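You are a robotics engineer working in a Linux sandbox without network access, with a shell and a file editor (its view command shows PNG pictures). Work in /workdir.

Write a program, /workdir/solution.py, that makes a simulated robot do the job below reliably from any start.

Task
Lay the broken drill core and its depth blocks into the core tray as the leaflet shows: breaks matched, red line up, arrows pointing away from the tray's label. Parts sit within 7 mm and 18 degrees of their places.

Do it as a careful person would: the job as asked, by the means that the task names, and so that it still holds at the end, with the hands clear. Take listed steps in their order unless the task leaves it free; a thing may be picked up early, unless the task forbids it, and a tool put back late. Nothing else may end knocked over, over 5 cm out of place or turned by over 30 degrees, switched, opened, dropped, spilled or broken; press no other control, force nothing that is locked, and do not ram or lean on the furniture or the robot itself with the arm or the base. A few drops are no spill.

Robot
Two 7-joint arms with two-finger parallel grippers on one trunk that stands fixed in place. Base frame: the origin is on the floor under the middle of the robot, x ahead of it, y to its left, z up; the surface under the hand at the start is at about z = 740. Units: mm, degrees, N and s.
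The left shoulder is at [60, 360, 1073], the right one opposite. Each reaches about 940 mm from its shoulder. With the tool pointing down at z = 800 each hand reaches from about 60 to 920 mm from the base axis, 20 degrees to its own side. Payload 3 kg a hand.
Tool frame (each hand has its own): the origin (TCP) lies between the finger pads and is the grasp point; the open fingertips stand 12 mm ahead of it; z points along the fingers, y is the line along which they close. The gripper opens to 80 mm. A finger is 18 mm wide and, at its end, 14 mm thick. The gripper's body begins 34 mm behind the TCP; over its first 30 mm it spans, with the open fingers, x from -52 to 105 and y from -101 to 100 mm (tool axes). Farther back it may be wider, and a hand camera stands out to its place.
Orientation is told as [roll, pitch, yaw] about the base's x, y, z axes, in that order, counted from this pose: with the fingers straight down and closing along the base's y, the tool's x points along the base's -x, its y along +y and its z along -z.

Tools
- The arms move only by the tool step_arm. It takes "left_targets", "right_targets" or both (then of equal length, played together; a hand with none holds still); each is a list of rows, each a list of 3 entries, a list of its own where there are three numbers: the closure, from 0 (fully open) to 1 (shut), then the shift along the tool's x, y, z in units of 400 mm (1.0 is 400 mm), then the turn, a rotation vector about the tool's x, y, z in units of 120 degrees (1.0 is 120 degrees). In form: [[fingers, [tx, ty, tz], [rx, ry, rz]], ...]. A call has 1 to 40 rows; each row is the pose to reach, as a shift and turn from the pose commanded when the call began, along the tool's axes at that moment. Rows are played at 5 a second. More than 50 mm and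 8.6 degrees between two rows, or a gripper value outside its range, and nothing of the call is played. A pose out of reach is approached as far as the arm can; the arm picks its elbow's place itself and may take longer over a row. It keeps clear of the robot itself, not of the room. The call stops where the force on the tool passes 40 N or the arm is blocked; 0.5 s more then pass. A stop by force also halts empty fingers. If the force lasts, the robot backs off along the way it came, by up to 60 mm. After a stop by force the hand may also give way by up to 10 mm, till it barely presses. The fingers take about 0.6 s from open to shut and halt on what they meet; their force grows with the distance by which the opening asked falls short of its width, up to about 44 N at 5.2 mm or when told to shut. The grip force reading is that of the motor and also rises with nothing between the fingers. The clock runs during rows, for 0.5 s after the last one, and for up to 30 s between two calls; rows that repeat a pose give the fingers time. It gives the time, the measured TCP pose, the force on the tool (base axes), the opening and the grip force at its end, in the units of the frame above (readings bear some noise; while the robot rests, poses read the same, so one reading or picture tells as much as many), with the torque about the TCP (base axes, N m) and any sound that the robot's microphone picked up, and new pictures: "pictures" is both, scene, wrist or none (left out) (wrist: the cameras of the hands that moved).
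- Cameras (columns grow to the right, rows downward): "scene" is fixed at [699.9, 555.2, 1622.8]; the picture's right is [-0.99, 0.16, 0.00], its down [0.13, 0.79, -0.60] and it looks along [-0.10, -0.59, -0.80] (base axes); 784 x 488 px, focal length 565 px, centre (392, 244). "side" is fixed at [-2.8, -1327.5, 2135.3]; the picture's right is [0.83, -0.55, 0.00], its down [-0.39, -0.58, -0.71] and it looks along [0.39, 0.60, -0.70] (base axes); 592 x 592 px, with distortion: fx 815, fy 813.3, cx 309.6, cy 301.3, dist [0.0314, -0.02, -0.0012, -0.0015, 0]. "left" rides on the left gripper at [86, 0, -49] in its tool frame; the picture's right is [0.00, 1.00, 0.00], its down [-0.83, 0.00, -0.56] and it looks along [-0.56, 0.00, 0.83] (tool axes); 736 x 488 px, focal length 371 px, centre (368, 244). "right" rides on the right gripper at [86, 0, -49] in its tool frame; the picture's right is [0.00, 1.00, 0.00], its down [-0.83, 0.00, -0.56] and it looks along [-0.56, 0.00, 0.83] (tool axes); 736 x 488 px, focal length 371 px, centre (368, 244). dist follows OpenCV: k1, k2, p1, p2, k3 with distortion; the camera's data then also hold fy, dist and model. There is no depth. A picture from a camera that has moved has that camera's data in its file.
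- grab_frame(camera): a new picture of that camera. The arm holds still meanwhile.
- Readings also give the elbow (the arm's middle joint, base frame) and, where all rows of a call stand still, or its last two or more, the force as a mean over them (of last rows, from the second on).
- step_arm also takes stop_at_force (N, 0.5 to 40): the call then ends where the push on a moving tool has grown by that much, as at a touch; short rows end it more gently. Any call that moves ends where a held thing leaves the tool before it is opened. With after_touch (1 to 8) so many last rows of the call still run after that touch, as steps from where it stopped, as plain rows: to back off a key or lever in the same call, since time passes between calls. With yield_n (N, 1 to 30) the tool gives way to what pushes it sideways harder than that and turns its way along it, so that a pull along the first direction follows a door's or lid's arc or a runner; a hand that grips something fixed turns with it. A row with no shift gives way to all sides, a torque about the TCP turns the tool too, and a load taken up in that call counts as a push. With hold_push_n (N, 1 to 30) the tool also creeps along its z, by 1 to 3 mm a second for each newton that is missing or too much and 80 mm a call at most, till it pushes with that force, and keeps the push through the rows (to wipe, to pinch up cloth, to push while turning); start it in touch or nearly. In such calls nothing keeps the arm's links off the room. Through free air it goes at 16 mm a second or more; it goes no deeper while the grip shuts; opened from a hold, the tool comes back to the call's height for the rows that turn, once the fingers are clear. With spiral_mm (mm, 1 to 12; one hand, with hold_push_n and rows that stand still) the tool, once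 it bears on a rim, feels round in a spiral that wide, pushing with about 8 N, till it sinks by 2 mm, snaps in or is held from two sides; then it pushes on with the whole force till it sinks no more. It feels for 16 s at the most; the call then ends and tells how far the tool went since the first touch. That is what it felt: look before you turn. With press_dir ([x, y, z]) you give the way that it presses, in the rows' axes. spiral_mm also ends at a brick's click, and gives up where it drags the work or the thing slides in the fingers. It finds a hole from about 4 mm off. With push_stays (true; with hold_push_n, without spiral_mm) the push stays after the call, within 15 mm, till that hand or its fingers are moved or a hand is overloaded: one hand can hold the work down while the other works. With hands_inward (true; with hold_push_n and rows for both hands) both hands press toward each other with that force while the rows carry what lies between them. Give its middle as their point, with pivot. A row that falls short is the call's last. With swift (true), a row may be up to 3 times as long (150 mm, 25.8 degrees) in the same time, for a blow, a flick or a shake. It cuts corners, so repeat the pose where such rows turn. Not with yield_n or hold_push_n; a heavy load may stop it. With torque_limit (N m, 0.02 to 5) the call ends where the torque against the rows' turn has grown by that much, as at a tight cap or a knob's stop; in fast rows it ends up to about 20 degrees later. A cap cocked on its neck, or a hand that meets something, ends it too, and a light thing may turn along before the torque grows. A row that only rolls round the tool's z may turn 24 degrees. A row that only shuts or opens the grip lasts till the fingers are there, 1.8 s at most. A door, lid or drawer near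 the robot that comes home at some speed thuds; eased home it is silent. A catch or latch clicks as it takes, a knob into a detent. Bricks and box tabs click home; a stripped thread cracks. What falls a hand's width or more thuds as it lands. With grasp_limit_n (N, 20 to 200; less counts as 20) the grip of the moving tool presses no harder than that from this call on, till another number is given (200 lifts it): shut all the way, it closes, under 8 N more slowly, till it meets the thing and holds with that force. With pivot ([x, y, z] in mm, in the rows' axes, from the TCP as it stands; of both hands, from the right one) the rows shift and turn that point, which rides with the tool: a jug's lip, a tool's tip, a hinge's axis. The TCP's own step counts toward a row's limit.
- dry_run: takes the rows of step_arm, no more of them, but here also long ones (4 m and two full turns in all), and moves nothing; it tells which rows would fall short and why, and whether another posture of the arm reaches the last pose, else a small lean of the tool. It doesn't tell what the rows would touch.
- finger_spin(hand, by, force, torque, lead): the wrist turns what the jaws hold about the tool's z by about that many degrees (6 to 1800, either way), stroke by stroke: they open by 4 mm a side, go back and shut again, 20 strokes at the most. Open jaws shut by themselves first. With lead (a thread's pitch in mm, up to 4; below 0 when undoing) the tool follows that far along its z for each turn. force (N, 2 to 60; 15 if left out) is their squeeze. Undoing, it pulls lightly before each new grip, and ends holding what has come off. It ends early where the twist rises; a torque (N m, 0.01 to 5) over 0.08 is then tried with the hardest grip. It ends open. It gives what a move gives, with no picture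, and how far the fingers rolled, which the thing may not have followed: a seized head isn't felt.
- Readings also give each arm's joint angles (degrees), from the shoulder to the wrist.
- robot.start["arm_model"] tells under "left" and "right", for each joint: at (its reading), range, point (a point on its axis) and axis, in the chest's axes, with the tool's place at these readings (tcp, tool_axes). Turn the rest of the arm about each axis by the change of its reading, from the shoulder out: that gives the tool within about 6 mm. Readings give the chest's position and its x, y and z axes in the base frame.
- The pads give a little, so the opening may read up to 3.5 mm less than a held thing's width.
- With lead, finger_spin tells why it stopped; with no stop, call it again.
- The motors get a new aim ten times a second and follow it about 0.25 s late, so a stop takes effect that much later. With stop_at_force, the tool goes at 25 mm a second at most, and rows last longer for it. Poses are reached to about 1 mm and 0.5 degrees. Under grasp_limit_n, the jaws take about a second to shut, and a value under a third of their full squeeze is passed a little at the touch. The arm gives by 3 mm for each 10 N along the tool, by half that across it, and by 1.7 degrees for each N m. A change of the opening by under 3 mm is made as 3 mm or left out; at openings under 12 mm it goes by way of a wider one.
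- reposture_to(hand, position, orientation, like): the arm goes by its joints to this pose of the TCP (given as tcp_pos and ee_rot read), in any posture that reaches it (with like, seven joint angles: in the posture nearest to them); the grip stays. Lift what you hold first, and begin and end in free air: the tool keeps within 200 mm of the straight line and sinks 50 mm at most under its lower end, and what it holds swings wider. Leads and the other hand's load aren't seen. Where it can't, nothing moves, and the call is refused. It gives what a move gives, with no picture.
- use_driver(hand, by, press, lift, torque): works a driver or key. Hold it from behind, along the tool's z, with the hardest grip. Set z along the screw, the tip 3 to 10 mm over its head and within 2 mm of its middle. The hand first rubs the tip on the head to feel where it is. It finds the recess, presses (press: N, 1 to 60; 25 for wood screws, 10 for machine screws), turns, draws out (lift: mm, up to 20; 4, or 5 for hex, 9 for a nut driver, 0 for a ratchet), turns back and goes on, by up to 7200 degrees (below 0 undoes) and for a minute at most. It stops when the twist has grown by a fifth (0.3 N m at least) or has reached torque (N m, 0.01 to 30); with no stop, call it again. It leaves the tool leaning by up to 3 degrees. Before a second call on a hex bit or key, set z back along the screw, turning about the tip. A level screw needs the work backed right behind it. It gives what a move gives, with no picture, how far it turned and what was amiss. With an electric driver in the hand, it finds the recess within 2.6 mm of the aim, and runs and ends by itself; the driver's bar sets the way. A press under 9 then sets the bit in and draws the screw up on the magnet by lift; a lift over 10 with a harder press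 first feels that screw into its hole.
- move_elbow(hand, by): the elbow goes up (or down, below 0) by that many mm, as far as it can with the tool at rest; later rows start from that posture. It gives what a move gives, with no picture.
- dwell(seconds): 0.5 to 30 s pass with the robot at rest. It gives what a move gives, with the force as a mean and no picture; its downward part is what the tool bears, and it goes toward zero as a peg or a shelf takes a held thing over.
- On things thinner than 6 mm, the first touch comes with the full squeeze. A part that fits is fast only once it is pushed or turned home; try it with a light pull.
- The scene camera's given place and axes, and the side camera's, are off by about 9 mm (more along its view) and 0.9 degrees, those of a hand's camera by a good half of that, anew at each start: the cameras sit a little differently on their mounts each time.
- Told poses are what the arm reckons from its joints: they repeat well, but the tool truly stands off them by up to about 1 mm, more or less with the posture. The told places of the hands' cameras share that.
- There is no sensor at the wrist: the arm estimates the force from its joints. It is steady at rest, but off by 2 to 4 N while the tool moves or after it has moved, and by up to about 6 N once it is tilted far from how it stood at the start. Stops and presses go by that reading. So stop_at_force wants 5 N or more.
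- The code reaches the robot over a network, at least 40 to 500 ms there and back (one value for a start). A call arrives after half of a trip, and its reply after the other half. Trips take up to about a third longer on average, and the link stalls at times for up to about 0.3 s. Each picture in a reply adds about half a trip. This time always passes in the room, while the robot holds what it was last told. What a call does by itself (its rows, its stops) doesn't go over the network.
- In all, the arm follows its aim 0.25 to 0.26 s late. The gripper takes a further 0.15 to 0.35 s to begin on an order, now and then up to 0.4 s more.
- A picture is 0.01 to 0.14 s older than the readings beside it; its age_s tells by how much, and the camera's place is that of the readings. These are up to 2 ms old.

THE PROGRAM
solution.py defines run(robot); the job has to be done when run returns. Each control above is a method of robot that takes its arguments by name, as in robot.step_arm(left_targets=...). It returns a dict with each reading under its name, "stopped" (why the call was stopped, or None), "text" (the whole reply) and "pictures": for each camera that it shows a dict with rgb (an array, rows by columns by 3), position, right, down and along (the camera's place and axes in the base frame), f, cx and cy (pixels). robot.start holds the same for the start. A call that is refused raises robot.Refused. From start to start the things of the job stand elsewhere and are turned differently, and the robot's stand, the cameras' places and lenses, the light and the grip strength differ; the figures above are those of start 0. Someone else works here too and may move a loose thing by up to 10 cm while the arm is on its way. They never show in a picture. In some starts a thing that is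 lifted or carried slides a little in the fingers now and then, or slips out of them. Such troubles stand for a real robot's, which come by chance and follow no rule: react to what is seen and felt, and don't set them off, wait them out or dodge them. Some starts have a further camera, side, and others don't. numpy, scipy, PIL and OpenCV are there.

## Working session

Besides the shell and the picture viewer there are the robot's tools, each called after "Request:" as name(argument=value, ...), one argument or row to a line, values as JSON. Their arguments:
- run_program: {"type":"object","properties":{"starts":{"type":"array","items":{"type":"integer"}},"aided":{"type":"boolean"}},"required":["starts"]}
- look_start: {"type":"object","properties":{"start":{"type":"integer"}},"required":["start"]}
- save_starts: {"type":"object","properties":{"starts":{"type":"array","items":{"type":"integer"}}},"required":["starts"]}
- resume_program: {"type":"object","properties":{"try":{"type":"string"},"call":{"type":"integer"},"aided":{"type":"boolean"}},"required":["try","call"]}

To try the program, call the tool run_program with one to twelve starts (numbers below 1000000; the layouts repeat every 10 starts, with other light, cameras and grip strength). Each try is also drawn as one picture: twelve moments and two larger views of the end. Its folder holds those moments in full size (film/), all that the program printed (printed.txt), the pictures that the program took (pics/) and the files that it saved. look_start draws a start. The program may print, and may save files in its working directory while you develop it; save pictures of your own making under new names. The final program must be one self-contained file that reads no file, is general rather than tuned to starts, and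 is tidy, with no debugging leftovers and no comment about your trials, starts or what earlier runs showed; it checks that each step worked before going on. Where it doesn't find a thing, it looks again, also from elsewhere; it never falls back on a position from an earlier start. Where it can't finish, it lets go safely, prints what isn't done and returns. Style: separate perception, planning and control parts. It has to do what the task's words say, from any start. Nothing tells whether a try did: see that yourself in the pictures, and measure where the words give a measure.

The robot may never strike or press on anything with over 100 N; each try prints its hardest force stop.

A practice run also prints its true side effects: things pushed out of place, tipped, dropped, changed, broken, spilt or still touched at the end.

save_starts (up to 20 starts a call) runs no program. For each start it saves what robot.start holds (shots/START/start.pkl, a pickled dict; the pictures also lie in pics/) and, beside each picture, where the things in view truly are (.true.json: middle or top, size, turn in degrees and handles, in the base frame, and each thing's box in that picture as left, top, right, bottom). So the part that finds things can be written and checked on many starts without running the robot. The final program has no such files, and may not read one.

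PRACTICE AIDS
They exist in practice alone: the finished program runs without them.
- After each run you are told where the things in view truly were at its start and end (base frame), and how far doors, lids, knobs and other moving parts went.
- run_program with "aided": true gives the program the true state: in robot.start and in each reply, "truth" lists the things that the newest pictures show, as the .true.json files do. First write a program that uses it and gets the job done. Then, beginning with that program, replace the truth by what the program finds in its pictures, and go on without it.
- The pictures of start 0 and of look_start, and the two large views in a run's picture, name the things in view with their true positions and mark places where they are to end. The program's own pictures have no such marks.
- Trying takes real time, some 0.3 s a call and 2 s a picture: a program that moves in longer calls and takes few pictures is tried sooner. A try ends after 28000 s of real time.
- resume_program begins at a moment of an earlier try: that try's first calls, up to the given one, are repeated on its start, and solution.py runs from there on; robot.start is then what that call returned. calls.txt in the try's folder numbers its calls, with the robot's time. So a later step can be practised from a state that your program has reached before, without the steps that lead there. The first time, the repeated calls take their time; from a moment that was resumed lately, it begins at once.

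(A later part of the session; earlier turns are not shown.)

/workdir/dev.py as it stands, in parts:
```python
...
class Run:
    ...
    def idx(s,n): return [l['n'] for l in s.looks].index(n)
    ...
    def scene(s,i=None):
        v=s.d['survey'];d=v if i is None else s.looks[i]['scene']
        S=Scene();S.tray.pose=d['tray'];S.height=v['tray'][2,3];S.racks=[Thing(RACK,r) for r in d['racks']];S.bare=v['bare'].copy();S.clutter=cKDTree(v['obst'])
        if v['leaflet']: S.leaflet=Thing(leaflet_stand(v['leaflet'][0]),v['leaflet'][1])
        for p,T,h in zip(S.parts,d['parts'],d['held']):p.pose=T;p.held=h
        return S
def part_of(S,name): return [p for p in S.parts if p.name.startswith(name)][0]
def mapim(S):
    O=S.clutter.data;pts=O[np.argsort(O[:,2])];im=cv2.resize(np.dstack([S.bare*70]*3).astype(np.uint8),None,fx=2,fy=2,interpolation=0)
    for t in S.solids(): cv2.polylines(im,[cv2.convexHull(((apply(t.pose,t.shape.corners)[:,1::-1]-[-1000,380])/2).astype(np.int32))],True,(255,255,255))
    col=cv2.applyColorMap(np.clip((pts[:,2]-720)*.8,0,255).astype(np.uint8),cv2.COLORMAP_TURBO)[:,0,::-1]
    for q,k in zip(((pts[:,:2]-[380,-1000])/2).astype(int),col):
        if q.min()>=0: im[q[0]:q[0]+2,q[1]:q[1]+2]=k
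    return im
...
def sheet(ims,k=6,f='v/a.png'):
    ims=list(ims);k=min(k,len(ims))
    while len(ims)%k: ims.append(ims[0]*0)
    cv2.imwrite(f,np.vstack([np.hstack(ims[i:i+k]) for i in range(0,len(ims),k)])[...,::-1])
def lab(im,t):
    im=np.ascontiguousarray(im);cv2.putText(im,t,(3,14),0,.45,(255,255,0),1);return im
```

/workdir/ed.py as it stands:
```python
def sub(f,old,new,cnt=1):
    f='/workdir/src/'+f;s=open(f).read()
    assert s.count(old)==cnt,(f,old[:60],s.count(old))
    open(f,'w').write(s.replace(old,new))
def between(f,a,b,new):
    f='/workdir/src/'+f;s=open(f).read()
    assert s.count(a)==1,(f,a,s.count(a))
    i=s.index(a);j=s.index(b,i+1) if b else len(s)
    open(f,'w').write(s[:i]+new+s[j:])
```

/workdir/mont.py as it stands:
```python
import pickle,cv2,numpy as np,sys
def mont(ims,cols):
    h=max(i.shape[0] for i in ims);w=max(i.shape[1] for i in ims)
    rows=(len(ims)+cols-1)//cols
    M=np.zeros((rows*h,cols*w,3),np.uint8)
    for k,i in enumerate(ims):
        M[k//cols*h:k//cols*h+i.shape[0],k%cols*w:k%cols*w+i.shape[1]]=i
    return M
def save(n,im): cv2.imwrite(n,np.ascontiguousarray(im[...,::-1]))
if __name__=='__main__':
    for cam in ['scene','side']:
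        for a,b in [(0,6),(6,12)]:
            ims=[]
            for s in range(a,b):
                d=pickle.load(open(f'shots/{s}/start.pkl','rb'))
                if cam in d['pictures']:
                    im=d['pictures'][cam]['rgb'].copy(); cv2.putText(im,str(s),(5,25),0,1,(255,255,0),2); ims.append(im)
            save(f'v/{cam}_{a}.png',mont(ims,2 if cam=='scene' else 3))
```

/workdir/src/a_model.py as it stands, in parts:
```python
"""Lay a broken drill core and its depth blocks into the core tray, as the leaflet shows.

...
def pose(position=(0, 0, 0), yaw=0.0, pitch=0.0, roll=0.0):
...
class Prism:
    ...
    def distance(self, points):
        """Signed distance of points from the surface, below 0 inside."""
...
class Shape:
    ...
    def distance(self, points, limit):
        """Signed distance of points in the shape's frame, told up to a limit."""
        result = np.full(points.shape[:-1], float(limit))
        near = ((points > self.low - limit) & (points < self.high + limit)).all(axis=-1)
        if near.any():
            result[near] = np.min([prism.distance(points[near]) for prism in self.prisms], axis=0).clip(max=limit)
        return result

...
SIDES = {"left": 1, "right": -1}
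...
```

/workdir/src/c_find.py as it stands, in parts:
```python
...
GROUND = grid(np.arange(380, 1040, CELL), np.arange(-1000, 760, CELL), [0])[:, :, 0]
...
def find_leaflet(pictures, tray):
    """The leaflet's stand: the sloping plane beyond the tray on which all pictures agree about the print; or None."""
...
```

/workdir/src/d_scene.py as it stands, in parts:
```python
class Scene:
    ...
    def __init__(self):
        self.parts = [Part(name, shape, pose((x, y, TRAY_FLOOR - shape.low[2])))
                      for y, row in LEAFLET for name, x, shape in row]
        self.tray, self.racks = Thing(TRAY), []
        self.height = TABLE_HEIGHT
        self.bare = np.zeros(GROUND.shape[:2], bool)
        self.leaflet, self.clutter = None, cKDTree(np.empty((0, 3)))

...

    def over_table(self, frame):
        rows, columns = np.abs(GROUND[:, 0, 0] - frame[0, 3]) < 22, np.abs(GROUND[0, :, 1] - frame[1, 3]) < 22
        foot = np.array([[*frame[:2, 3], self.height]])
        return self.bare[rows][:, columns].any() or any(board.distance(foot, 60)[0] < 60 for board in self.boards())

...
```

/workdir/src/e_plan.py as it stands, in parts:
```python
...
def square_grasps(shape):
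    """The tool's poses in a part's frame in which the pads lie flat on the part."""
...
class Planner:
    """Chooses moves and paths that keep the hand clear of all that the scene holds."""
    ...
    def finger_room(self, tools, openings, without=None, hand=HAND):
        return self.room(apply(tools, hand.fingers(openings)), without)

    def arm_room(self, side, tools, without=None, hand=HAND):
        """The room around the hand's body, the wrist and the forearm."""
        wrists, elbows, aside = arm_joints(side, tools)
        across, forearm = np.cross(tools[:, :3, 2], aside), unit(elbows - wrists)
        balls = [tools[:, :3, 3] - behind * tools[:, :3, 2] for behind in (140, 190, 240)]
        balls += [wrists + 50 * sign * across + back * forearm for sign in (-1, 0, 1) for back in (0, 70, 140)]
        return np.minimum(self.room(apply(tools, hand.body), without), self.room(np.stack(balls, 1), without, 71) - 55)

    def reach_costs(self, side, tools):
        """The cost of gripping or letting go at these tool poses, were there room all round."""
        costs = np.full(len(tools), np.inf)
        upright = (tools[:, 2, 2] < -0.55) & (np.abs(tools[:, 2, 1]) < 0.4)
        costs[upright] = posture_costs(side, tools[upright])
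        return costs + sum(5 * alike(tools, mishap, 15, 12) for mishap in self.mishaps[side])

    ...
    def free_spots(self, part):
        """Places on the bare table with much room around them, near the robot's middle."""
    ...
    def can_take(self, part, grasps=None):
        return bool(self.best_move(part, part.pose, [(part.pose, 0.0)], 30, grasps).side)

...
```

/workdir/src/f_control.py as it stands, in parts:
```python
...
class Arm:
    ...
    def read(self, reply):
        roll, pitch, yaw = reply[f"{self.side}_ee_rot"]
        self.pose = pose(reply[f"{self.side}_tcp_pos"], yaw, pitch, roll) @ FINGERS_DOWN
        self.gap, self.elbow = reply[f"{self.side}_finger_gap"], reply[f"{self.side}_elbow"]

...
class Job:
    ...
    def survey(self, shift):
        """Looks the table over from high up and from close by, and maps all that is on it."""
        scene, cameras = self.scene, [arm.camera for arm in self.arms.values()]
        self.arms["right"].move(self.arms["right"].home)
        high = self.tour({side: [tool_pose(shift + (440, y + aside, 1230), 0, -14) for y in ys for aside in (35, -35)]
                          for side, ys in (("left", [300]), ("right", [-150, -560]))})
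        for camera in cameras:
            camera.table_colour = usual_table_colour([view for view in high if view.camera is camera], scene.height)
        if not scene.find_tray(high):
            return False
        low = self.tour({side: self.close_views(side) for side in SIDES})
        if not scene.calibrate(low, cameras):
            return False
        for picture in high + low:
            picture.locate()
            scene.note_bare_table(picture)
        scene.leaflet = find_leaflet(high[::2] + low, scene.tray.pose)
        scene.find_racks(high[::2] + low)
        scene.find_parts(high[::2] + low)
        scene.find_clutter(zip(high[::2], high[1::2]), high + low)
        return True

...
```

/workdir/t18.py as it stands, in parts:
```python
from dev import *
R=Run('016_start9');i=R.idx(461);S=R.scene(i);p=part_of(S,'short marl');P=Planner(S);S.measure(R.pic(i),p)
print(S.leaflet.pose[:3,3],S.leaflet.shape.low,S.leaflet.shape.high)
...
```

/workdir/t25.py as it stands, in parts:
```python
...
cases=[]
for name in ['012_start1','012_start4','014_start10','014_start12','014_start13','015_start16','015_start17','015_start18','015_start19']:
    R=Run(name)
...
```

View /workdir/v/a.png

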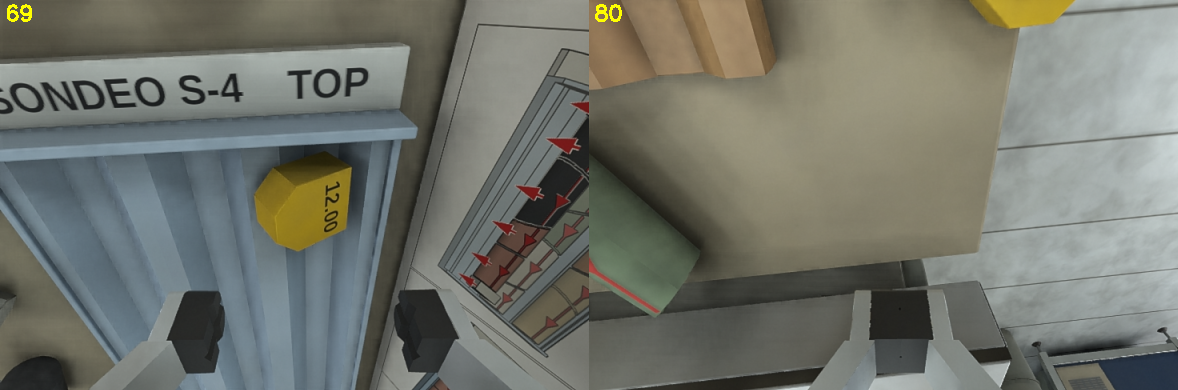

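```bash
cd /workdir && awk '$1>=78 && $1<=215' runs/016_start25/log.txt | grep -v -E "SEARCHED.*True|tray True|INSPECT" | sed -E 's/ +/ /g; s/ piece//; s/ depth block//' | cut -c1-140 | head -64;  awk '$1>=590 && $1<=740' runs/016_start23/log.txt | grep -E "white|NO MOVE" | grep -v -E "SEARCHED.*True" | sed -E 's/ +/ /g; s/ piece//; s/ depth block//' | cut -c1-140 | head -12; grep -E "white" runs/016_start23/log.txt | head -8| sed -E 's/ +/ /g; s/ piece//; s/ depth block//' | cut -c1-140
```

```text
 78 174 FOUND yellow [ 784.1 -181.9 765.9][ 174.7 -58.5 -175.6] ERR [-0.9 1.1 2.9] -5 tilt 119
 78 174 plan yellow right 47.9 open 44 lift 0.0 REST [ 552. -232. 750.1][180. -90. 0.] 1.4s
 80 179 measure yellow [ 784.3 -182.4 763.1][ 177.1 -63.5 -177.5] ERR [-0.6 0.6 0.1] -3 tilt 119 scores [4.8 5. 9.1]
 82 185 grip r 0 gap 36.2 [ 781.7 -182.1 769.9] yaw -1 tilt 12 lean -1 F [-2.8 1.5 1.5]
 86 194 hold [ 0.2 0. -1.2][-0.3 -3.2 -0.2] ERR [-1. 0.5 -1.2] -18 tilt 92
 88 200 grip r 44 gap 44.0 [ 553.4 -232.2 758.2] yaw -180 tilt 18 lean -0 F [-3.4 1.5 1.7]
 90 202 measure yellow [ 552.8 -232.6 749.9][ 9.7 -90. 171.2] ERR [-0.3 -0.6 -0.1] -58 tilt 90 scores [10.3 10.3 10.3]
 90 202 plan green right 2.3 open 44 lift 0.0 REST [ 552. -320. 760.1][ 0. -0. 0.] 1.7s
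 92 207 measure green [ 569.9 -150. 760.1][102.4 -0. 0. ] ERR [-0.1 1. 0.1] -1 scores [10.8 10.8 13.6]
 94 213 grip r 0 gap 36.4 [ 570.3 -149.8 766.4] yaw 102 tilt 0 lean 0 F [-1.2 -0.6 0.9]
 97 219 hold [ 1. 0.1 -0.7][0. 0.5 0. ] ERR [ 0.9 0.5 -0.2] 0
 99 225 grip r 44 gap 44.4 [ 551.1 -320. 767. ] yaw -0 tilt 1 lean 0 F [-2.8 0.8 1. ]
101 226 measure green [ 551.3 -319.8 760.1][-0.6 0. 0. ] ERR [0.3 0.2 0.1] -1 scores [10.7 10.7 13.5]
101 226 plan green right 2.3 open 44 lift 0.0 REST [540. 0. 760.1][ 0. -0. 0.] 1.8s
103 230 measure green [ 551.3 -319.7 760.1][-0.2 0. -0. ] ERR [0.3 0.3 0.1] -0 scores [10.8 10.8 13.6]
105 236 grip r 0 gap 36.4 [ 551.5 -319.5 765.7] yaw -0 tilt 0 lean -0 F [-0.7 1.1 1.7]
109 244 grip r 0 gap 0.0 [542.6 -75.2 820.7] yaw 0 tilt 0 lean -0 F [-2.3 0. -1.9]
109 244 CHAOS drop [542.6 -75.2 820.7] yaw 0 tilt 0 lean -0
110 244 plan NO MOVE
118 259 measure yellow [ 553.3 -231.5 749.9][114.1 -90. 66. ] ERR [ 0.3 0.5 -0.1] 46 tilt 90 scores [8.3 8.6 8.6]
118 259 FOUND green [ 543.6 -125.6 760.1][-0.4 0. 0. ] ERR [-0.4 1.4 0.1] 1
118 259 plan green right 2.3 open 28 lift 0.0 REST [ 552. -316. 760.1][ 0. -0. 0.] 2.7s
120 266 measure green [ 543.5 -126. 760.1][-0.9 0. 0. ] ERR [-0.5 1. 0.1] 0 scores [11. 11. 11.]
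122 272 grip r 0 gap 20.0 [ 543.3 -125.6 765.9] yaw 89 tilt 0 lean 0 F [-3.6 -0.9 1.1]
125 276 hold [-0.3 0.3 0.3][-0.2 0.2 -0.2] ERR [-0.4 0.8 -0. ] -0
127 282 grip r 28 gap 28.0 [ 552. -316.3 765.9] yaw 90 tilt 0 lean -0 F [-1.7 1.8 -0.3]
129 284 measure green [ 552.8 -316.3 760.1][-0.2 0. -0. ] ERR [-0.2 0.7 0.1] -0 scores [11. 11. 11.]
129 284 plan green right 2.0 open 44 lift 0.0 REST [ 544. -152. 760.1][ 0. -0. 0.] 1.8s
131 290 measure green [ 553.1 -316.2 760.1][-0.3 0. 0. ] ERR [0.1 0.8 0.1] -0 scores [10.9 10.9 13.7]
133 296 grip r 0 gap 36.4 [ 552.7 -316.8 766.3] yaw -0 tilt 0 lean 0 F [-2.6 1.5 -0.5]
137 304 grip r 0 gap 0.0 [ 544.4 -152.6 820.8] yaw -0 tilt 0 lean 0 F [-3.5 1.6 -1.7]
137 304 CHAOS drop [ 544.4 -152.6 820.8] yaw -0 tilt 0 lean 0
138 304 plan NO MOVE
142 314 FOUND green [ 600.8 -185.8 760.1][33.5 0. -0. ] ERR [ 7.8 3.2 10.1] 21 tilt 90
144 318 measure yellow [ 553.6 -231.8 749.9][ 33.7 -90. 146.7] ERR [ 0.5 0.2 -0.1] -34 tilt 90 scores [7.1 6.5 7.3 3.6 5.1 6.7 3.2 6.7]
144 318 plan green right 3.5 open 44 lift 0.0 REST [ 552. -316. 760.1][ 0. -0. 0.] 2.0s
146 323 measure green [ 595.7 -189.1 749.9][-137.5 -90. 170.6] ERR [ 2.8 -0.1 -0.1] 30 tilt 90 scores [0.5 0.7 0. 3.3 3.3 6.4 2.3 5.1 4.2 2.
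146 323 plan green right 48.5 open 44 lift 0.0 REST [ 552. -316. 750.1][ 0. -90. 0.] 2.1s
148 329 measure green [ 593.1 -188.6 749.9][ -63.6 -90. -173.3] ERR [ 0.1 0.4 -0.1] -76 tilt 90 scores [ 5.9 6. 4.8 5.1 4.5 10.3 2.9 10.3]
148 329 plan green right 45.9 open 54 lift 0.0 REST [ 552. -316. 749.9][ 0. -90. -173.3] 2.7s
150 334 measure green [ 593.4 -188.5 749.9][ -81.5 -90. -155.6] ERR [ 0.4 0.5 -0.1] 86 tilt 90 scores [10.6 10.6 10.6]
152 341 grip r 0 gap 39.6 [ 593.3 -188. 755.7] yaw 24 tilt 0 lean 0 F [-2. 0.7 1.2]
156 348 grip r 0 gap 0.0 [ 568.7 -264.6 810.5] yaw 62 tilt 0 lean 0 F [-2.3 2. -1. ]
156 348 CHAOS drop [ 568.7 -264.6 810.5] yaw 62 tilt 0 lean 0
157 348 plan NO MOVE
160 355 FOUND green [ 604. -252. 760.1][35.9 -0. 0. ] ERR [ 2. -2. 0.1] -1 tilt 180
164 361 measure yellow [ 547.5 -231.8 762.2][ 2.3 -33.3 179.1] ERR [ 2.5 1.2 12.3] -67 tilt 90 scores [2.5 2.5 2.3 2.7 3.6 3.5 3.2 4.2 3.2 1
169 370 LAY yellow [ 547.5 -231.8 762.2][ 2.3 -33.3 179.1]
169 370 plan green right 3.2 open 44 lift 0.0 REST [ 544. -152. 760.1][ 0. -0. 0.] 1.7s
171 375 measure green [ 601.7 -248.7 760. ][-142.3 0. 180. ] ERR [-0.3 1.3 0.1] 1 tilt 180 scores [ 3.2 5. 5. 3.4 4.2 4.2 3.8 4.3 3.5 3.3 4.
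171 375 plan green right 93.2 open 28 lift 0.0 REST [ 544. -152. 760.1][180. -0. 180.] 1.9s
173 383 measure green [ 601.4 -249.2 760. ][-142.8 0. 180. ] ERR [-0.6 0.8 0.1] 0 tilt 180 scores [10.7 10.7 8.5]
175 389 grip r 0 gap 20.0 [ 601. -249. 774.1] yaw 127 tilt 15 lean 0 F [-2.3 -0.2 -0.7]
178 393 hold [ 0.2 -0.3 0.3][ 0.3 -0.1 -0. ] ERR [-1.1 1.1 -0.1] -0 tilt 179
180 398 grip r 28 gap 28.0 [ 544.9 -152.4 774.5] yaw 90 tilt 15 lean 0 F [-1.1 1.9 0. ]
182 400 measure green [ 544.4 -152.6 760. ][179.7 -0. 180. ] ERR [-0.6 0.4 0.1] -0 tilt 180 scores [11. 11. 8.7]
182 400 plan green right 92.3 open 44 lift 0.0 REST [ 552. -316. 760.1][ 0. -0. 180.] 1.8s
184 407 measure green [ 544.8 -152.5 760. ][-179.8 0. -180. ] ERR [-0.2 0.5 0.1] 0 tilt 180 scores [10.7 10.7 10.7]
186 412 grip r 0 gap 35.8 [ 544.6 -152.2 765.8] yaw 0 tilt 0 lean 0 F [-2.3 -0.2 0.7]
190 421 hold [-0.8 0.3 -0.3][0.3 0.3 0.4] ERR [-1.1 0.3 0.3] -0 tilt 180
192 427 grip r 44 gap 43.8 [ 553.1 -314.8 766.6] yaw -180 tilt 0 lean 0 F [-2.5 0.5 1.8]
194 429 measure green [ 552.7 -315.3 760. ][ 0.6 0. -180. ] ERR [-1.3 -0.3 -0.9] 1 tilt 180 scores [10.4 10.4 9. ]
194 429 plan green right 92.0 open 44 lift 0.0 REST [ 544. -152. 760.1][ 0. -0. 180.] 1.8s
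197 438 measure green [ 553.1 -314.5 760. ][ 0.9 -0. -180. ] ERR [-0.9 0.5 -0.9] 1 tilt 180 scores [10.7 10.9 10.9]
612 1570 FOUND white [698.9 17.6 765.5][-90.1 -27.3 1.9] ERR [ 141.9 -314.4 15.4] 87 tilt 90
624 1598 LOST white None 
726 1900 LAY white None
733 1924 FOUND white [691.6 10.1 764.6][89.7 0. 0. ] ERR [ 134.6 -321.9 14.5] 87 tilt 90
733 1924 plan white right 0.4 open 44 lift 1.5 GOAL 0.0s
739 1942 measure white None scores [0.3 0. 0. 0. ]
739 1942 LOST white None 
 52 87 SEARCHED white True
 64 143 plan white left 2.6 open 28 lift 0.0 REST [608. 336. 760.6][ 0. -0. 0.] 2.0s
 72 163 measure white [591.5 -99.6 760.6][133.9 -0. -0. ] ERR [-0.5 0.4 0.5] -0 scores [8.1 8.1 8.1]
612 1570 FOUND white [698.9 17.6 765.5][-90.1 -27.3 1.9] ERR [ 141.9 -314.4 15.4] 87 tilt 90
624 1598 LOST white None 
726 1900 LAY white None
733 1924 FOUND white [691.6 10.1 764.6][89.7 0. 0. ] ERR [ 134.6 -321.9 14.5] 87 tilt 90
733 1924 SEARCHED white True
```

```bash
cd /workdir && cat > t28.py <<'E'
from dev import *
R=Run('016_start25');i=R.idx(118);S=R.scene(i);p=part_of(S,'yellow');P=Planner(S)
part_of(S,'green').pose=None
print(p.pose,P.can_take(p),P.free_spots(p))
G=square_grasps(p.shape);up=pose((552,-232,760),180)
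for side in SIDES:
  for yaw in (0,180):
    up=pose((552,-232,760),yaw)
    a,b=P.reach_costs(side,p.pose@G.tools),P.reach_costs(side,up@G.tools)
    for k in np.flatnonzero(((p.pose@G.tools)[:,2,2]<-.55)&((up@G.tools)[:,2,2]<-.55)):
        T,U=(p.pose@G.tools[k])[None],(up@G.tools[k])[None]
        print(side,yaw,G.tools[k][:3,3],G.tools[k][:3,0],'%.1f %.1f'%(a[k],b[k]),P.finger_room(T,G.openings[k],p),P.arm_room(side,T,p),P.finger_room(U,G.openings[k],p),P.arm_room(side,U,p))
  break
E
python t28.py
```

```text
[[   0.      0.02    1.    552.77]
 [   0.     -1.      0.02 -232.58]
 [   1.      0.     -0.    749.92]
 [   0.      0.      0.      1.  ]] True [array([ 552.  , -272.  ,  740.12]), array([ 552.  , -324.  ,  740.12]), array([540.  ,   0.  , 740.12]), array([548.  , 252.  , 740.12]), array([ 552.  , -376.  ,  740.12]), array([748.  , 244.  , 740.12]), array([956.  ,  12.  , 740.12]), array([824.  , 244.  , 740.12])]
left 0 [0.   0.   8.85] [-0.71  0.    0.71] inf inf [-5.05] [-39.01] [13.88] [7.05]
left 0 [0.   0.   8.85] [ 0.71 -0.   -0.71] inf inf [-5.05] [-4.15] [13.88] [-20.06]
left 0 [ 0.    0.   14.85] [-0.71  0.    0.71] inf inf [-5.05] [-39.01] [16.] [8.42]
left 0 [ 0.    0.   14.85] [ 0.71 -0.   -0.71] inf inf [-5.05] [-0.82] [16.] [-14.06]
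left 0 [ 0.    0.   23.35] [-0.71  0.    0.71] inf inf [-5.06] [-39.02] [16.] [14.87]
left 0 [ 0.    0.   23.35] [ 0.71 -0.   -0.71] inf inf [-5.06] [-5.99] [16.] [-5.56]
left 0 [8.85 0.   0.  ] [-0.71  0.    0.71] inf inf [3.8] [-30.16] [5.03] [-1.81]
left 0 [8.85 0.   0.  ] [ 0.71 -0.   -0.71] inf inf [3.8] [0.54] [5.03] [-28.91]
left 0 [14.85  0.    0.  ] [-0.71  0.    0.71] inf inf [9.8] [-24.16] [5.03] [-7.65]
left 0 [14.85  0.    0.  ] [ 0.71 -0.   -0.71] inf inf [9.8] [5.62] [5.03] [-28.91]
left 180 [0.   0.   8.85] [-0.71  0.    0.71] inf 3.2 [-5.05] [-39.01] [13.88] [16.]
left 180 [0.   0.   8.85] [ 0.71 -0.   -0.71] inf 4.1 [-5.05] [-4.15] [13.88] [-20.06]
left 180 [ 0.    0.   14.85] [-0.71  0.    0.71] inf 3.2 [-5.05] [-39.01] [16.] [16.]
left 180 [ 0.    0.   14.85] [ 0.71 -0.   -0.71] inf 4.1 [-5.05] [-0.82] [16.] [-14.06]
left 180 [ 0.    0.   23.35] [-0.71  0.    0.71] inf 3.2 [-5.06] [-39.02] [16.] [16.]
left 180 [ 0.    0.   23.35] [ 0.71 -0.   -0.71] inf 4.0 [-5.06] [-5.99] [16.] [-5.56]
left 180 [8.85 0.   0.  ] [-0.71  0.    0.71] inf 3.2 [3.8] [-30.16] [5.03] [9.27]
left 180 [8.85 0.   0.  ] [ 0.71 -0.   -0.71] inf 4.4 [3.8] [0.54] [5.03] [-28.91]
left 180 [14.85  0.    0.  ] [-0.71  0.    0.71] inf 3.2 [9.8] [-24.16] [5.03] [9.27]
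left 180 [14.85  0.    0.  ] [ 0.71 -0.   -0.71] inf 4.5 [9.8] [5.62] [5.03] [-28.91]
```

```bash
cd /workdir && python - <<'E'
from ed import *
sub('d_scene.py','''    def over_table(self, frame):''','''    def find_outline(self):
        """The table's outline: the hull of the bare patches that hang together with the tray."""
        points = GROUND + self.height * Z
        tray = self.tray.distance(points, 10) < 5
        top = ndimage.binary_opening(self.bare, iterations=2) | tray
        labels = ndimage.label(ndimage.binary_dilation(top, iterations=6))[0]
        self.outline = cv2.convexHull(np.float32(points[top & (labels == labels[tray][0]), :2]))

    def gap_to_edge(self, point):
        return cv2.pointPolygonTest(self.outline, point[:2].tolist(), True)

    def over_table(self, frame):''')
sub('d_scene.py','''        self.bare = np.zeros(GROUND.shape[:2], bool)
''','''        self.bare, self.outline = np.zeros(GROUND.shape[:2], bool), None
''')
sub('f_control.py','''        scene.leaflet = find_leaflet(''','''        scene.find_outline()
        scene.leaflet = find_leaflet(''')
s=open('dev.py').read().replace("        return S\n","        S.find_outline();return S\n");open('dev.py','w').write(s)
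from dev import *
ims=[]
for n in ['014_start10','016_start21','014_start12','016_start23','012_start4','016_start25','015_start16','015_start17','015_start18','016_start9']:
    S=Run(n).scene();im=np.ascontiguousarray(mapim(S));cv2.polylines(im,[((S.outline[:,0,::-1]-[-1000,380])/2).astype(np.int32)],True,(255,255,0));ims.append(lab(cv2.resize(im,None,fx=.66,fy=.66,interpolation=cv2.INTER_AREA),n))
sheet(ims,2)
E
```

```text
(no output)
```

View /workdir/v/a.png

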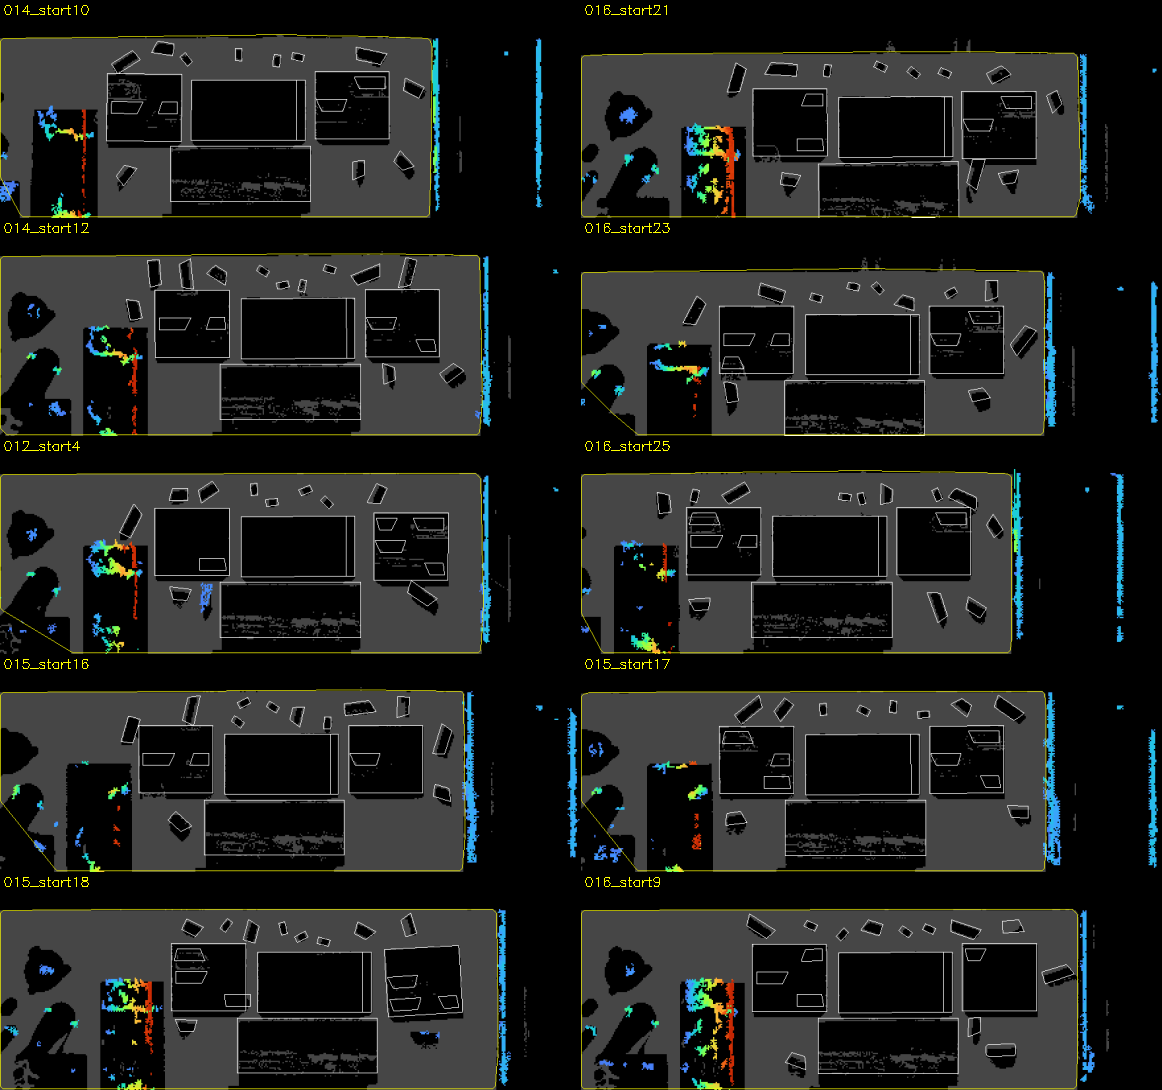

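```bash
cd /workdir && ls && wc -l src/*.py && cat src/a_model.py
```

```text
colstat.py
colstat2.py
colstat3.py
dev.py
ed.py
fit_tray.py
kin.py
lg.sh
lib0.py
mk.sh
mont.py
o0.txt
o1.txt
pics
pv.py
runs
shots
solution.py
src
src_bak1
start0
t1.py
t10.py
t11.py
t12.py
t13.py
t14.py
t15.py
t16.py
t17.py
t18.py
t19.py
t2.py
t20.py
t21.py
t22.py
t23.py
t24.py
t25.py
t26.py
t27.py
t28.py
t3.py
t4.py
t5.py
t6.py
t7.py
t8.py
t9.py
v
   340 src/a_model.py
   247 src/b_percept.py
    57 src/base0.py
   236 src/c_find.py
    16 src/chaos.py
    27 src/collect.py
   226 src/d_scene.py
    77 src/debug.py
   376 src/e_plan.py
   321 src/f_control.py
    32 src/test1.py
    13 src/test2.py
    23 src/test3.py
  1991 total
"""Lay a broken drill core and its depth blocks into the core tray, as the leaflet shows.

Models      the shapes of the parts, the tray, the racks and the hand, and the leaflet's plan.
Perception  calibrates the hand cameras on the tray and fits those shapes to the pictures.
Planning    picks arm, grasp and, where needed, a spot to set a part down and take it anew.
Control     moves the arms, and checks each step by sight and by feel before the next.

Lengths are in mm, angles in degrees; poses are 4 x 4 matrices in the base frame.
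"""
import contextlib
import functools
import itertools
import operator
import zlib
from collections import namedtuple

import cv2
import numpy as np
from scipy import ndimage
from scipy.spatial import cKDTree
from scipy.spatial.transform import Rotation

# ======================================================================================
# Geometry
# ======================================================================================

X, Y, Z = np.eye(3)


def pose(position=(0, 0, 0), yaw=0.0, pitch=0.0, roll=0.0):
    cy, cp, cr = np.cos(np.radians([yaw, pitch, roll]))
    sy, sp, sr = np.sin(np.radians([yaw, pitch, roll]))
    return np.array([[cy * cp, cy * sp * sr - sy * cr, cy * sp * cr + sy * sr, position[0]],
                     [sy * cp, sy * sp * sr + cy * cr, sy * sp * cr - cy * sr, position[1]],
                     [-sp, cp * sr, cp * cr, position[2]],
                     [0.0, 0.0, 0.0, 1.0]])


def moved(frame, shift=(0, 0, 0), turn=None):
    """The frame shifted, and turned about its own origin; both are given in base axes."""
    result = frame.copy()
    result[..., :3, 3] += shift
    if turn is not None:
        result[..., :3, :3] = cv2.Rodrigues(np.radians(turn))[0] @ frame[..., :3, :3]
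    return result


def apply(frame, points):
    """Points of a frame (or of each in a stack of frames) in the frame's parent."""
    if frame.ndim == 2:
        return np.asarray(points) @ frame[:3, :3].T + frame[:3, 3]
    return np.asarray(points) @ frame[:, :3, :3].transpose(0, 2, 1) + frame[:, None, :3, 3]


def local(frame, points):
    return (np.asarray(points) - frame[:3, 3]) @ frame[:3, :3]


def inverse(frame):
    return np.linalg.inv(frame)


def norm(vectors):
    return np.linalg.norm(vectors, axis=-1)


def unit(vectors):
    return vectors / np.maximum(norm(vectors), 1e-9)[..., None]


def turn_of(frame):
    return Rotation.from_matrix(frame[..., :3, :3]).as_rotvec(degrees=True)


def angles_of(frame):
    """Yaw, pitch and roll, as pose() takes them."""
    return np.degrees([np.arctan2(frame[1, 0], frame[0, 0]), -np.arcsin(np.clip(frame[2, 0], -1, 1)),
                       np.arctan2(frame[2, 1], frame[2, 2])])


def alike(frames, other, distance, angle):
    """Whether frames lie within a distance and an angle of another."""
    cosines = ((frames * other)[..., :3, :3].sum(axis=(-1, -2)) - 1) / 2
    return (norm((frames - other)[..., :3, 3]) < distance) & (cosines > np.cos(np.radians(angle)))


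def wrapped(angle):
    return (angle + 180.0) % 360.0 - 180.0


def thinned(points, spacing):
    return np.unique((points / spacing).round() * spacing, axis=0)


def grid(*axes):
    return np.stack(np.meshgrid(*axes, indexing="ij"), axis=-1).astype(float)


# ======================================================================================
# Models
# ======================================================================================

def edge_points(start, end, outward, spacing):
    """Rows of (point, direction, outward normal) along a straight edge."""
    start, end = np.asarray(start, float), np.asarray(end, float)
    count = max(1, round(norm(end - start) / spacing))
    rows = np.empty((count, 3, 3))
    rows[:, 0] = start + np.outer((np.arange(count) + 0.5) / count, end - start)
    rows[:, 1], rows[:, 2] = unit(end - start), outward
    return rows


class Prism:
    """An anticlockwise (y, z) profile drawn out along x, between the faces x = end + y tan(slant)."""
    CELL, BORDER = 0.5, 24

    def __init__(self, profile, ends, slants=(0, 0), spacing=4.0, smooth=False):
        self.profile, self.ends = np.array(profile, float), np.array(ends, float)
        self.slopes = np.tan(np.radians(slants))
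        rims = [np.column_stack([end + slope * self.profile[:, 0], self.profile])
                for end, slope in zip(self.ends, self.slopes)]
        self.corners = np.concatenate(rims)
        self.faces = unit(np.array([[-1, self.slopes[0], 0], [1, -self.slopes[1], 0]]))
        sides = np.roll(self.profile, -1, axis=0) - self.profile
        normals = unit(np.column_stack([np.zeros(len(sides)), sides[:, 1], -sides[:, 0]]))
        edges = [edge_points(rim[i - 1], rim[i], normals[i - 1] + face, spacing)
                 for rim, face in zip(rims, self.faces) for i in range(len(rim))]
        if not smooth:
            edges += [edge_points(rims[0][i], rims[1][i], normals[i - 1] + normals[i], spacing)
                      for i in range(len(normals))]
        self.edges = np.concatenate(edges)
        self.origin = self.profile.min(axis=0) - self.BORDER
        cells = grid(*(np.arange(low, high + self.BORDER, self.CELL)
                       for low, high in zip(self.origin, self.profile.max(axis=0))))
        outline = self.profile.astype(np.float32)
        self.section = -np.array([[cv2.pointPolygonTest(outline, cell, True) for cell in row]
                                  for row in cells.tolist()])

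    def distance(self, points):
        """Signed distance of points from the surface, below 0 inside."""
        cells = (points[..., 1:] - self.origin) / self.CELL
        inside = np.clip(cells, 0, np.array(self.section.shape) - 1)
        across = ndimage.map_coordinates(self.section, np.moveaxis(inside, -1, 0), order=1)
        across += np.abs(cells - inside).max(axis=-1) * self.CELL
        along = (points @ self.faces.T - self.ends * self.faces[:, 0]).max(axis=-1)
        return np.where((across > 0) & (along > 0), np.hypot(across, along), np.maximum(across, along))


class Shape:
    """A rigid thing of one colour, put together from prisms.

    rests are the ways in which a part lies on a table, and outlines those among them that look different.
    leanings sample the ways in which it may lie when something props it up.
    """
    mark_edges, symmetries, rests, most_turn = np.empty((0, 3, 3)), [pose()], [pose()], 100

    def __init__(self, colour, *prisms):
        self.colour, self.prisms = colour, prisms
        self.corners = np.concatenate([prism.corners for prism in prisms])
        self.low, self.high = self.corners.min(axis=0), self.corners.max(axis=0)

    def distance(self, points, limit):
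        """Signed distance of points in the shape's frame, told up to a limit."""
        result = np.full(points.shape[:-1], float(limit))
        near = ((points > self.low - limit) & (points < self.high + limit)).all(axis=-1)
        if near.any():
            result[near] = np.min([prism.distance(points[near]) for prism in self.prisms], axis=0).clip(max=limit)
        return result

    def edges(self, eye):
        return np.concatenate([prism.edges for prism in self.prisms])

    def rests_near(self, frame):
        """The ways of lying into which one grasp can turn the shape from a pose, the nearest first."""
        turns = np.degrees(np.arccos(np.clip([rest[2, :3] @ frame[2, :3] for rest in self.rests], -1, 1)))
        return [self.rests[i] for i in np.argsort(turns) if turns[i] < turns.min() + self.most_turn]


class Core(Shape):
    """A piece of core. Its arrow points along x and its red line faces z. It rests on one of its facets."""
    RADIUS, FACET = 18.0, 18
    LINE, ARROW_FOOT, ARROW_TIP, ARROW_WIDTH = 1.5, -7.0, 9.5, 8.0
    rests = [pose((0, 0, 18), roll=roll) for roll in range(-180, 180, FACET)]
    outlines, most_turn = [pose((0, 0, 18))], 42
    leanings = [pose((0, 0, z), pitch=pitch) for z, pitch in ((50, 0), (34, 25), (38, 50), (34, 80))]

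    def __init__(self, colour, length, slants):
        around = np.radians(np.arange(0, 360, 10))
        ring = self.RADIUS * np.column_stack([np.cos(around), np.sin(around)])
        super().__init__(colour, Prism(ring, (-length / 2, length / 2), slants, smooth=True))
        self.length = length
        self.skin = np.concatenate([self.corners[:36:3] * (1 - t) + self.corners[36::3] * t
                                    for t in np.linspace(0, 1, 7)])
        end, taper = length / 2 - 3, self.ARROW_WIDTH / (self.ARROW_TIP - self.ARROW_FOOT)
        half = [(-end, self.LINE), (self.ARROW_FOOT, self.LINE), (self.ARROW_FOOT, self.ARROW_WIDTH),
                (self.ARROW_TIP - self.LINE / taper, self.LINE), (end, self.LINE)]
        self.mark_edges = np.concatenate([
            edge_points((x0, side * y0, 0), (x1, side * y1, 0),
                        unit(np.array([y0 - y1, side * (x1 - x0), 0])), 4.0 if y0 == y1 else 1.5)
            for (x0, y0), (x1, y1) in zip(half, half[1:]) for side in (1, -1)])
        top = grid(np.arange(-end, end, 1.5), np.arange(-6, 7, 1.5), [0]).reshape(-1, 3)
        spread = np.where(top[:, 0] > self.ARROW_FOOT, (self.ARROW_TIP - top[:, 0]) * taper, 0)
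        self.mark = top[np.abs(top[:, 1]) < np.maximum(spread, 1)]
        for points in (self.mark, self.mark_edges[:, 0]):
            points[:, 2] = np.sqrt((self.RADIUS + 0.4) ** 2 - points[:, 1] ** 2)

    def edges(self, eye):
        towards = np.arctan2(eye[2], eye[1])
        aside = np.arccos(self.RADIUS / max(norm(eye[1:]), self.RADIUS))
        prism, flanks = self.prisms[0], []
        for angle in (towards - aside, towards + aside):
            normal = np.array([0, np.cos(angle), np.sin(angle)])
            start, end = (self.RADIUS * normal + x * X for x in prism.ends + prism.slopes * self.RADIUS * normal[1])
            flanks.append(edge_points(start, end, normal, 3.0))
        return np.concatenate([prism.edges] + flanks)


class Block(Shape):
    """A depth block: thin along x, with its lower corners cut to fit a channel. Both faces bear the depth."""
    symmetries = [pose(), pose(yaw=180)]
    rests = [pose((0, 0, 20)), pose((0, 0, 20), roll=180), pose((0, 0, 10), pitch=90), pose((0, 0, 10), pitch=-90),
             pose((0, 0, 18.5), roll=90), pose((0, 0, 18.5), roll=-90)]
    outlines = rests[:3] + rests[4:5]
    leanings = [pose((0, 0, 26), 0, pitch, roll) for pitch in (0, 30, -30, 60, -60)
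                for roll in range(0, 181, max(abs(pitch), 36))] + [pose((0, 0, 50), pitch=90)]

    def __init__(self, colour):
        profile = [(-7.4, -20), (7.4, -20), (18.1, -9), (18.1, 19.9), (-18.1, 19.9), (-18.1, -9)]
        super().__init__(colour, Prism(profile, (-9.8, 9.8), spacing=3.0))
        self.skin = np.concatenate([self.corners, self.prisms[0].edges[::3, 0]])


def box(low, high, spacing=8.0):
    return Prism([low[1:], (high[1], low[2]), high[1:], (low[1], high[2])], (low[0], high[0]), spacing=spacing)


def channelled(half_length, half_width, pitch, floor, rim=()):
    """A board with three channels along x. rim is the outer end of its top's profile."""
    channel = [(20.5, floor + 12), (8.5, floor), (-8.5, floor), (-20.5, floor + 12)]
    rim = list(rim) or [(half_width, floor + 12)]
    top = [(middle + y, z) for middle in (pitch, 0, -pitch) for y, z in channel]
    profile = [(-half_width, 0), (half_width, 0)] + rim + top + [(-y, z) for y, z in reversed(rim)]
    return Prism(profile, (-half_length, half_length), spacing=14.0)


TABLE_HEIGHT, LEAFLET_HEIGHT, LEAFLET_SLOPE = 740.0, 290.0, 60.0

# The tray's frame lies on the table under its middle; x points away from the label.
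TRAY_END, TRAY_PITCH, TRAY_FLOOR = 154.5, 58.0, 5.0
TRAY = Shape("tray", channelled(TRAY_END, 91, TRAY_PITCH, TRAY_FLOOR, [(91, 19.5), (87, 19.5), (87, 17)]),
             box((-TRAY_END - 5, -91, 0), (-TRAY_END, 91, 32), 5), box((TRAY_END, -91, 0), (TRAY_END + 5, 91, 32), 5))
LABEL = Shape("pale", box((-185, -91, 0), (-TRAY_END - 5, 91, 5)))
RACK_END, RACK_PITCH, RACK_FLOOR = 112.5, 68.0, 8.0
RACK = Shape("wood", channelled(RACK_END, 102, RACK_PITCH, RACK_FLOOR))

# The leaflet's steps: one channel each, filled from the label on. A part is given with the
# x of its middle in the tray; a core with its length and its breaks' slants.
LEAFLET = [
    (TRAY_PITCH, [("yellow depth block", -142.5, Block("yellow")),
                  ("short laterite piece", -103.0, Core("laterite", 56.5, (0, 20))),
                  ("long laterite piece", -30.6, Core("laterite", 83.0, (20, -15))),
                  ("short sandstone piece", 38.0, Core("sandstone", 48.7, (-15, 25))),
                  ("long sandstone piece", 108.2, Core("sandstone", 86.5, (25, 0)))]),
    (0.0, [("green depth block", -142.5, Block("green")),
           ("long marl piece", -88.7, Core("marl", 84.2, (0, -24))),
           ("short marl piece", -17.5, Core("marl", 52.5, (-24, 14))),
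           ("long limestone piece", 52.1, Core("pale", 80.5, (14, -20))),
           ("short limestone piece", 123.4, Core("pale", 56.5, (-20, 0)))]),
    (-TRAY_PITCH, [("red depth block", -142.5, Block("red")),
                   ("short basalt piece", -105.4, Core("basalt", 50.7, (0, 18))),
                   ("long basalt piece", -39.3, Core("basalt", 76.4, (18, -25))),
                   ("short granite piece", 25.8, Core("granite", 48.4, (-25, -8))),
                   ("long granite piece", 91.5, Core("granite", 76.6, (-8, 0))),
                   ("white depth block", 141.8, Block("pale"))]),
]


def leaflet_stand(ends):
    """The room that a leaflet's sloping board and its stand take; y points away from the reader."""
    back = LEAFLET_HEIGHT / np.tan(np.radians(LEAFLET_SLOPE))
    return Shape("pale", Prism([(0, 0), (back, 0), (back, LEAFLET_HEIGHT)], ends))


def box_skin(low, high, spacing):
    points = grid(*(np.linspace(a, b, int(np.ceil((b - a) / spacing)) + 1) for a, b in zip(low, high))).reshape(-1, 3)
    return points[((points == low) | (points == high)).any(axis=1)]


# The robot. The boxes are given in the tool's frame, a finger's from its pad outward.
SIDES = {"left": 1, "right": -1}
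SHOULDERS = {side: np.array([60.0, 360.0 * sign, 1073.0]) for side, sign in SIDES.items()}
UPPER_ARM, FOREARM, WRIST_BEHIND, WRIST_ASIDE = 326.6, 392.8, 207.0, 88.0
HOME_PLACE, HOME_JOINTS = (340, 430, 1060), (14, -49, 0, 162, 0, 67, 14)
FINGERS_DOWN = np.diag([-1.0, 1.0, -1.0, 1.0])
CAMERA_PLACE, CAMERA_AIM = np.array([86.0, 0.0, -49.0]), np.array([-0.41, 0.0, 0.91])
WIDE_OPEN, PAD_AHEAD, PAD_HALF_WIDTH, PALM_BEHIND = 80.0, 12.0, 9.0, 34.0
FINGER_BOXES = [((-9, 0, -7), (9, 14.5, 12), 5), ((-10, 4, -20), (10, 21, -12), 10), ((-11, 10, -34), (11, 27, -26), 11)]
BODY_BOXES = [((-21, -94, -45), (21, 94, -34), 12), ((-23, -101, -100), (23, 101, -45), 16),
              ((-32, -45, -126), (32, 45, -50), 22), ((-53, -16, -85), (107, 16, -38), 16)]


class Hand:
    """Points on the hand's skin, spaced more or less widely."""

    def __init__(self, coarseness):
        self.finger, self.body = (np.concatenate([box_skin(low, high, coarseness * step) for low, high, step in boxes])
                                  for boxes in (FINGER_BOXES, BODY_BOXES))

    def fingers(self, openings):
        finger = self.finger + np.multiply.outer(openings, Y[None] / 2)
        return np.concatenate([finger, finger * [1, -1, 1]], axis=-2)


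HAND, ROUGH_HAND, HAND_CORNERS = Hand(1), Hand(1.7), Hand(100)


def tool_pose(position, yaw=0.0, pitch=0.0):
    return pose(position, yaw, pitch) @ FINGERS_DOWN


class Thing:
    """A shape, and where it was last seen (None where that isn't known)."""

    def __init__(self, shape, frame=None):
        self.shape, self.pose = shape, frame

    def distance(self, points, limit):
        return self.shape.distance(local(self.pose, points), limit)


class Part(Thing):
    """A thing with a place in the tray's frame. While it is missing, clues are the poses where it may be."""

    def __init__(self, name, shape, place):
        super().__init__(shape)
        self.name, self.place = name, place
        self.held, self.clues = False, []

    def lose(self):
        self.pose, self.clues = None, [self.pose]
```

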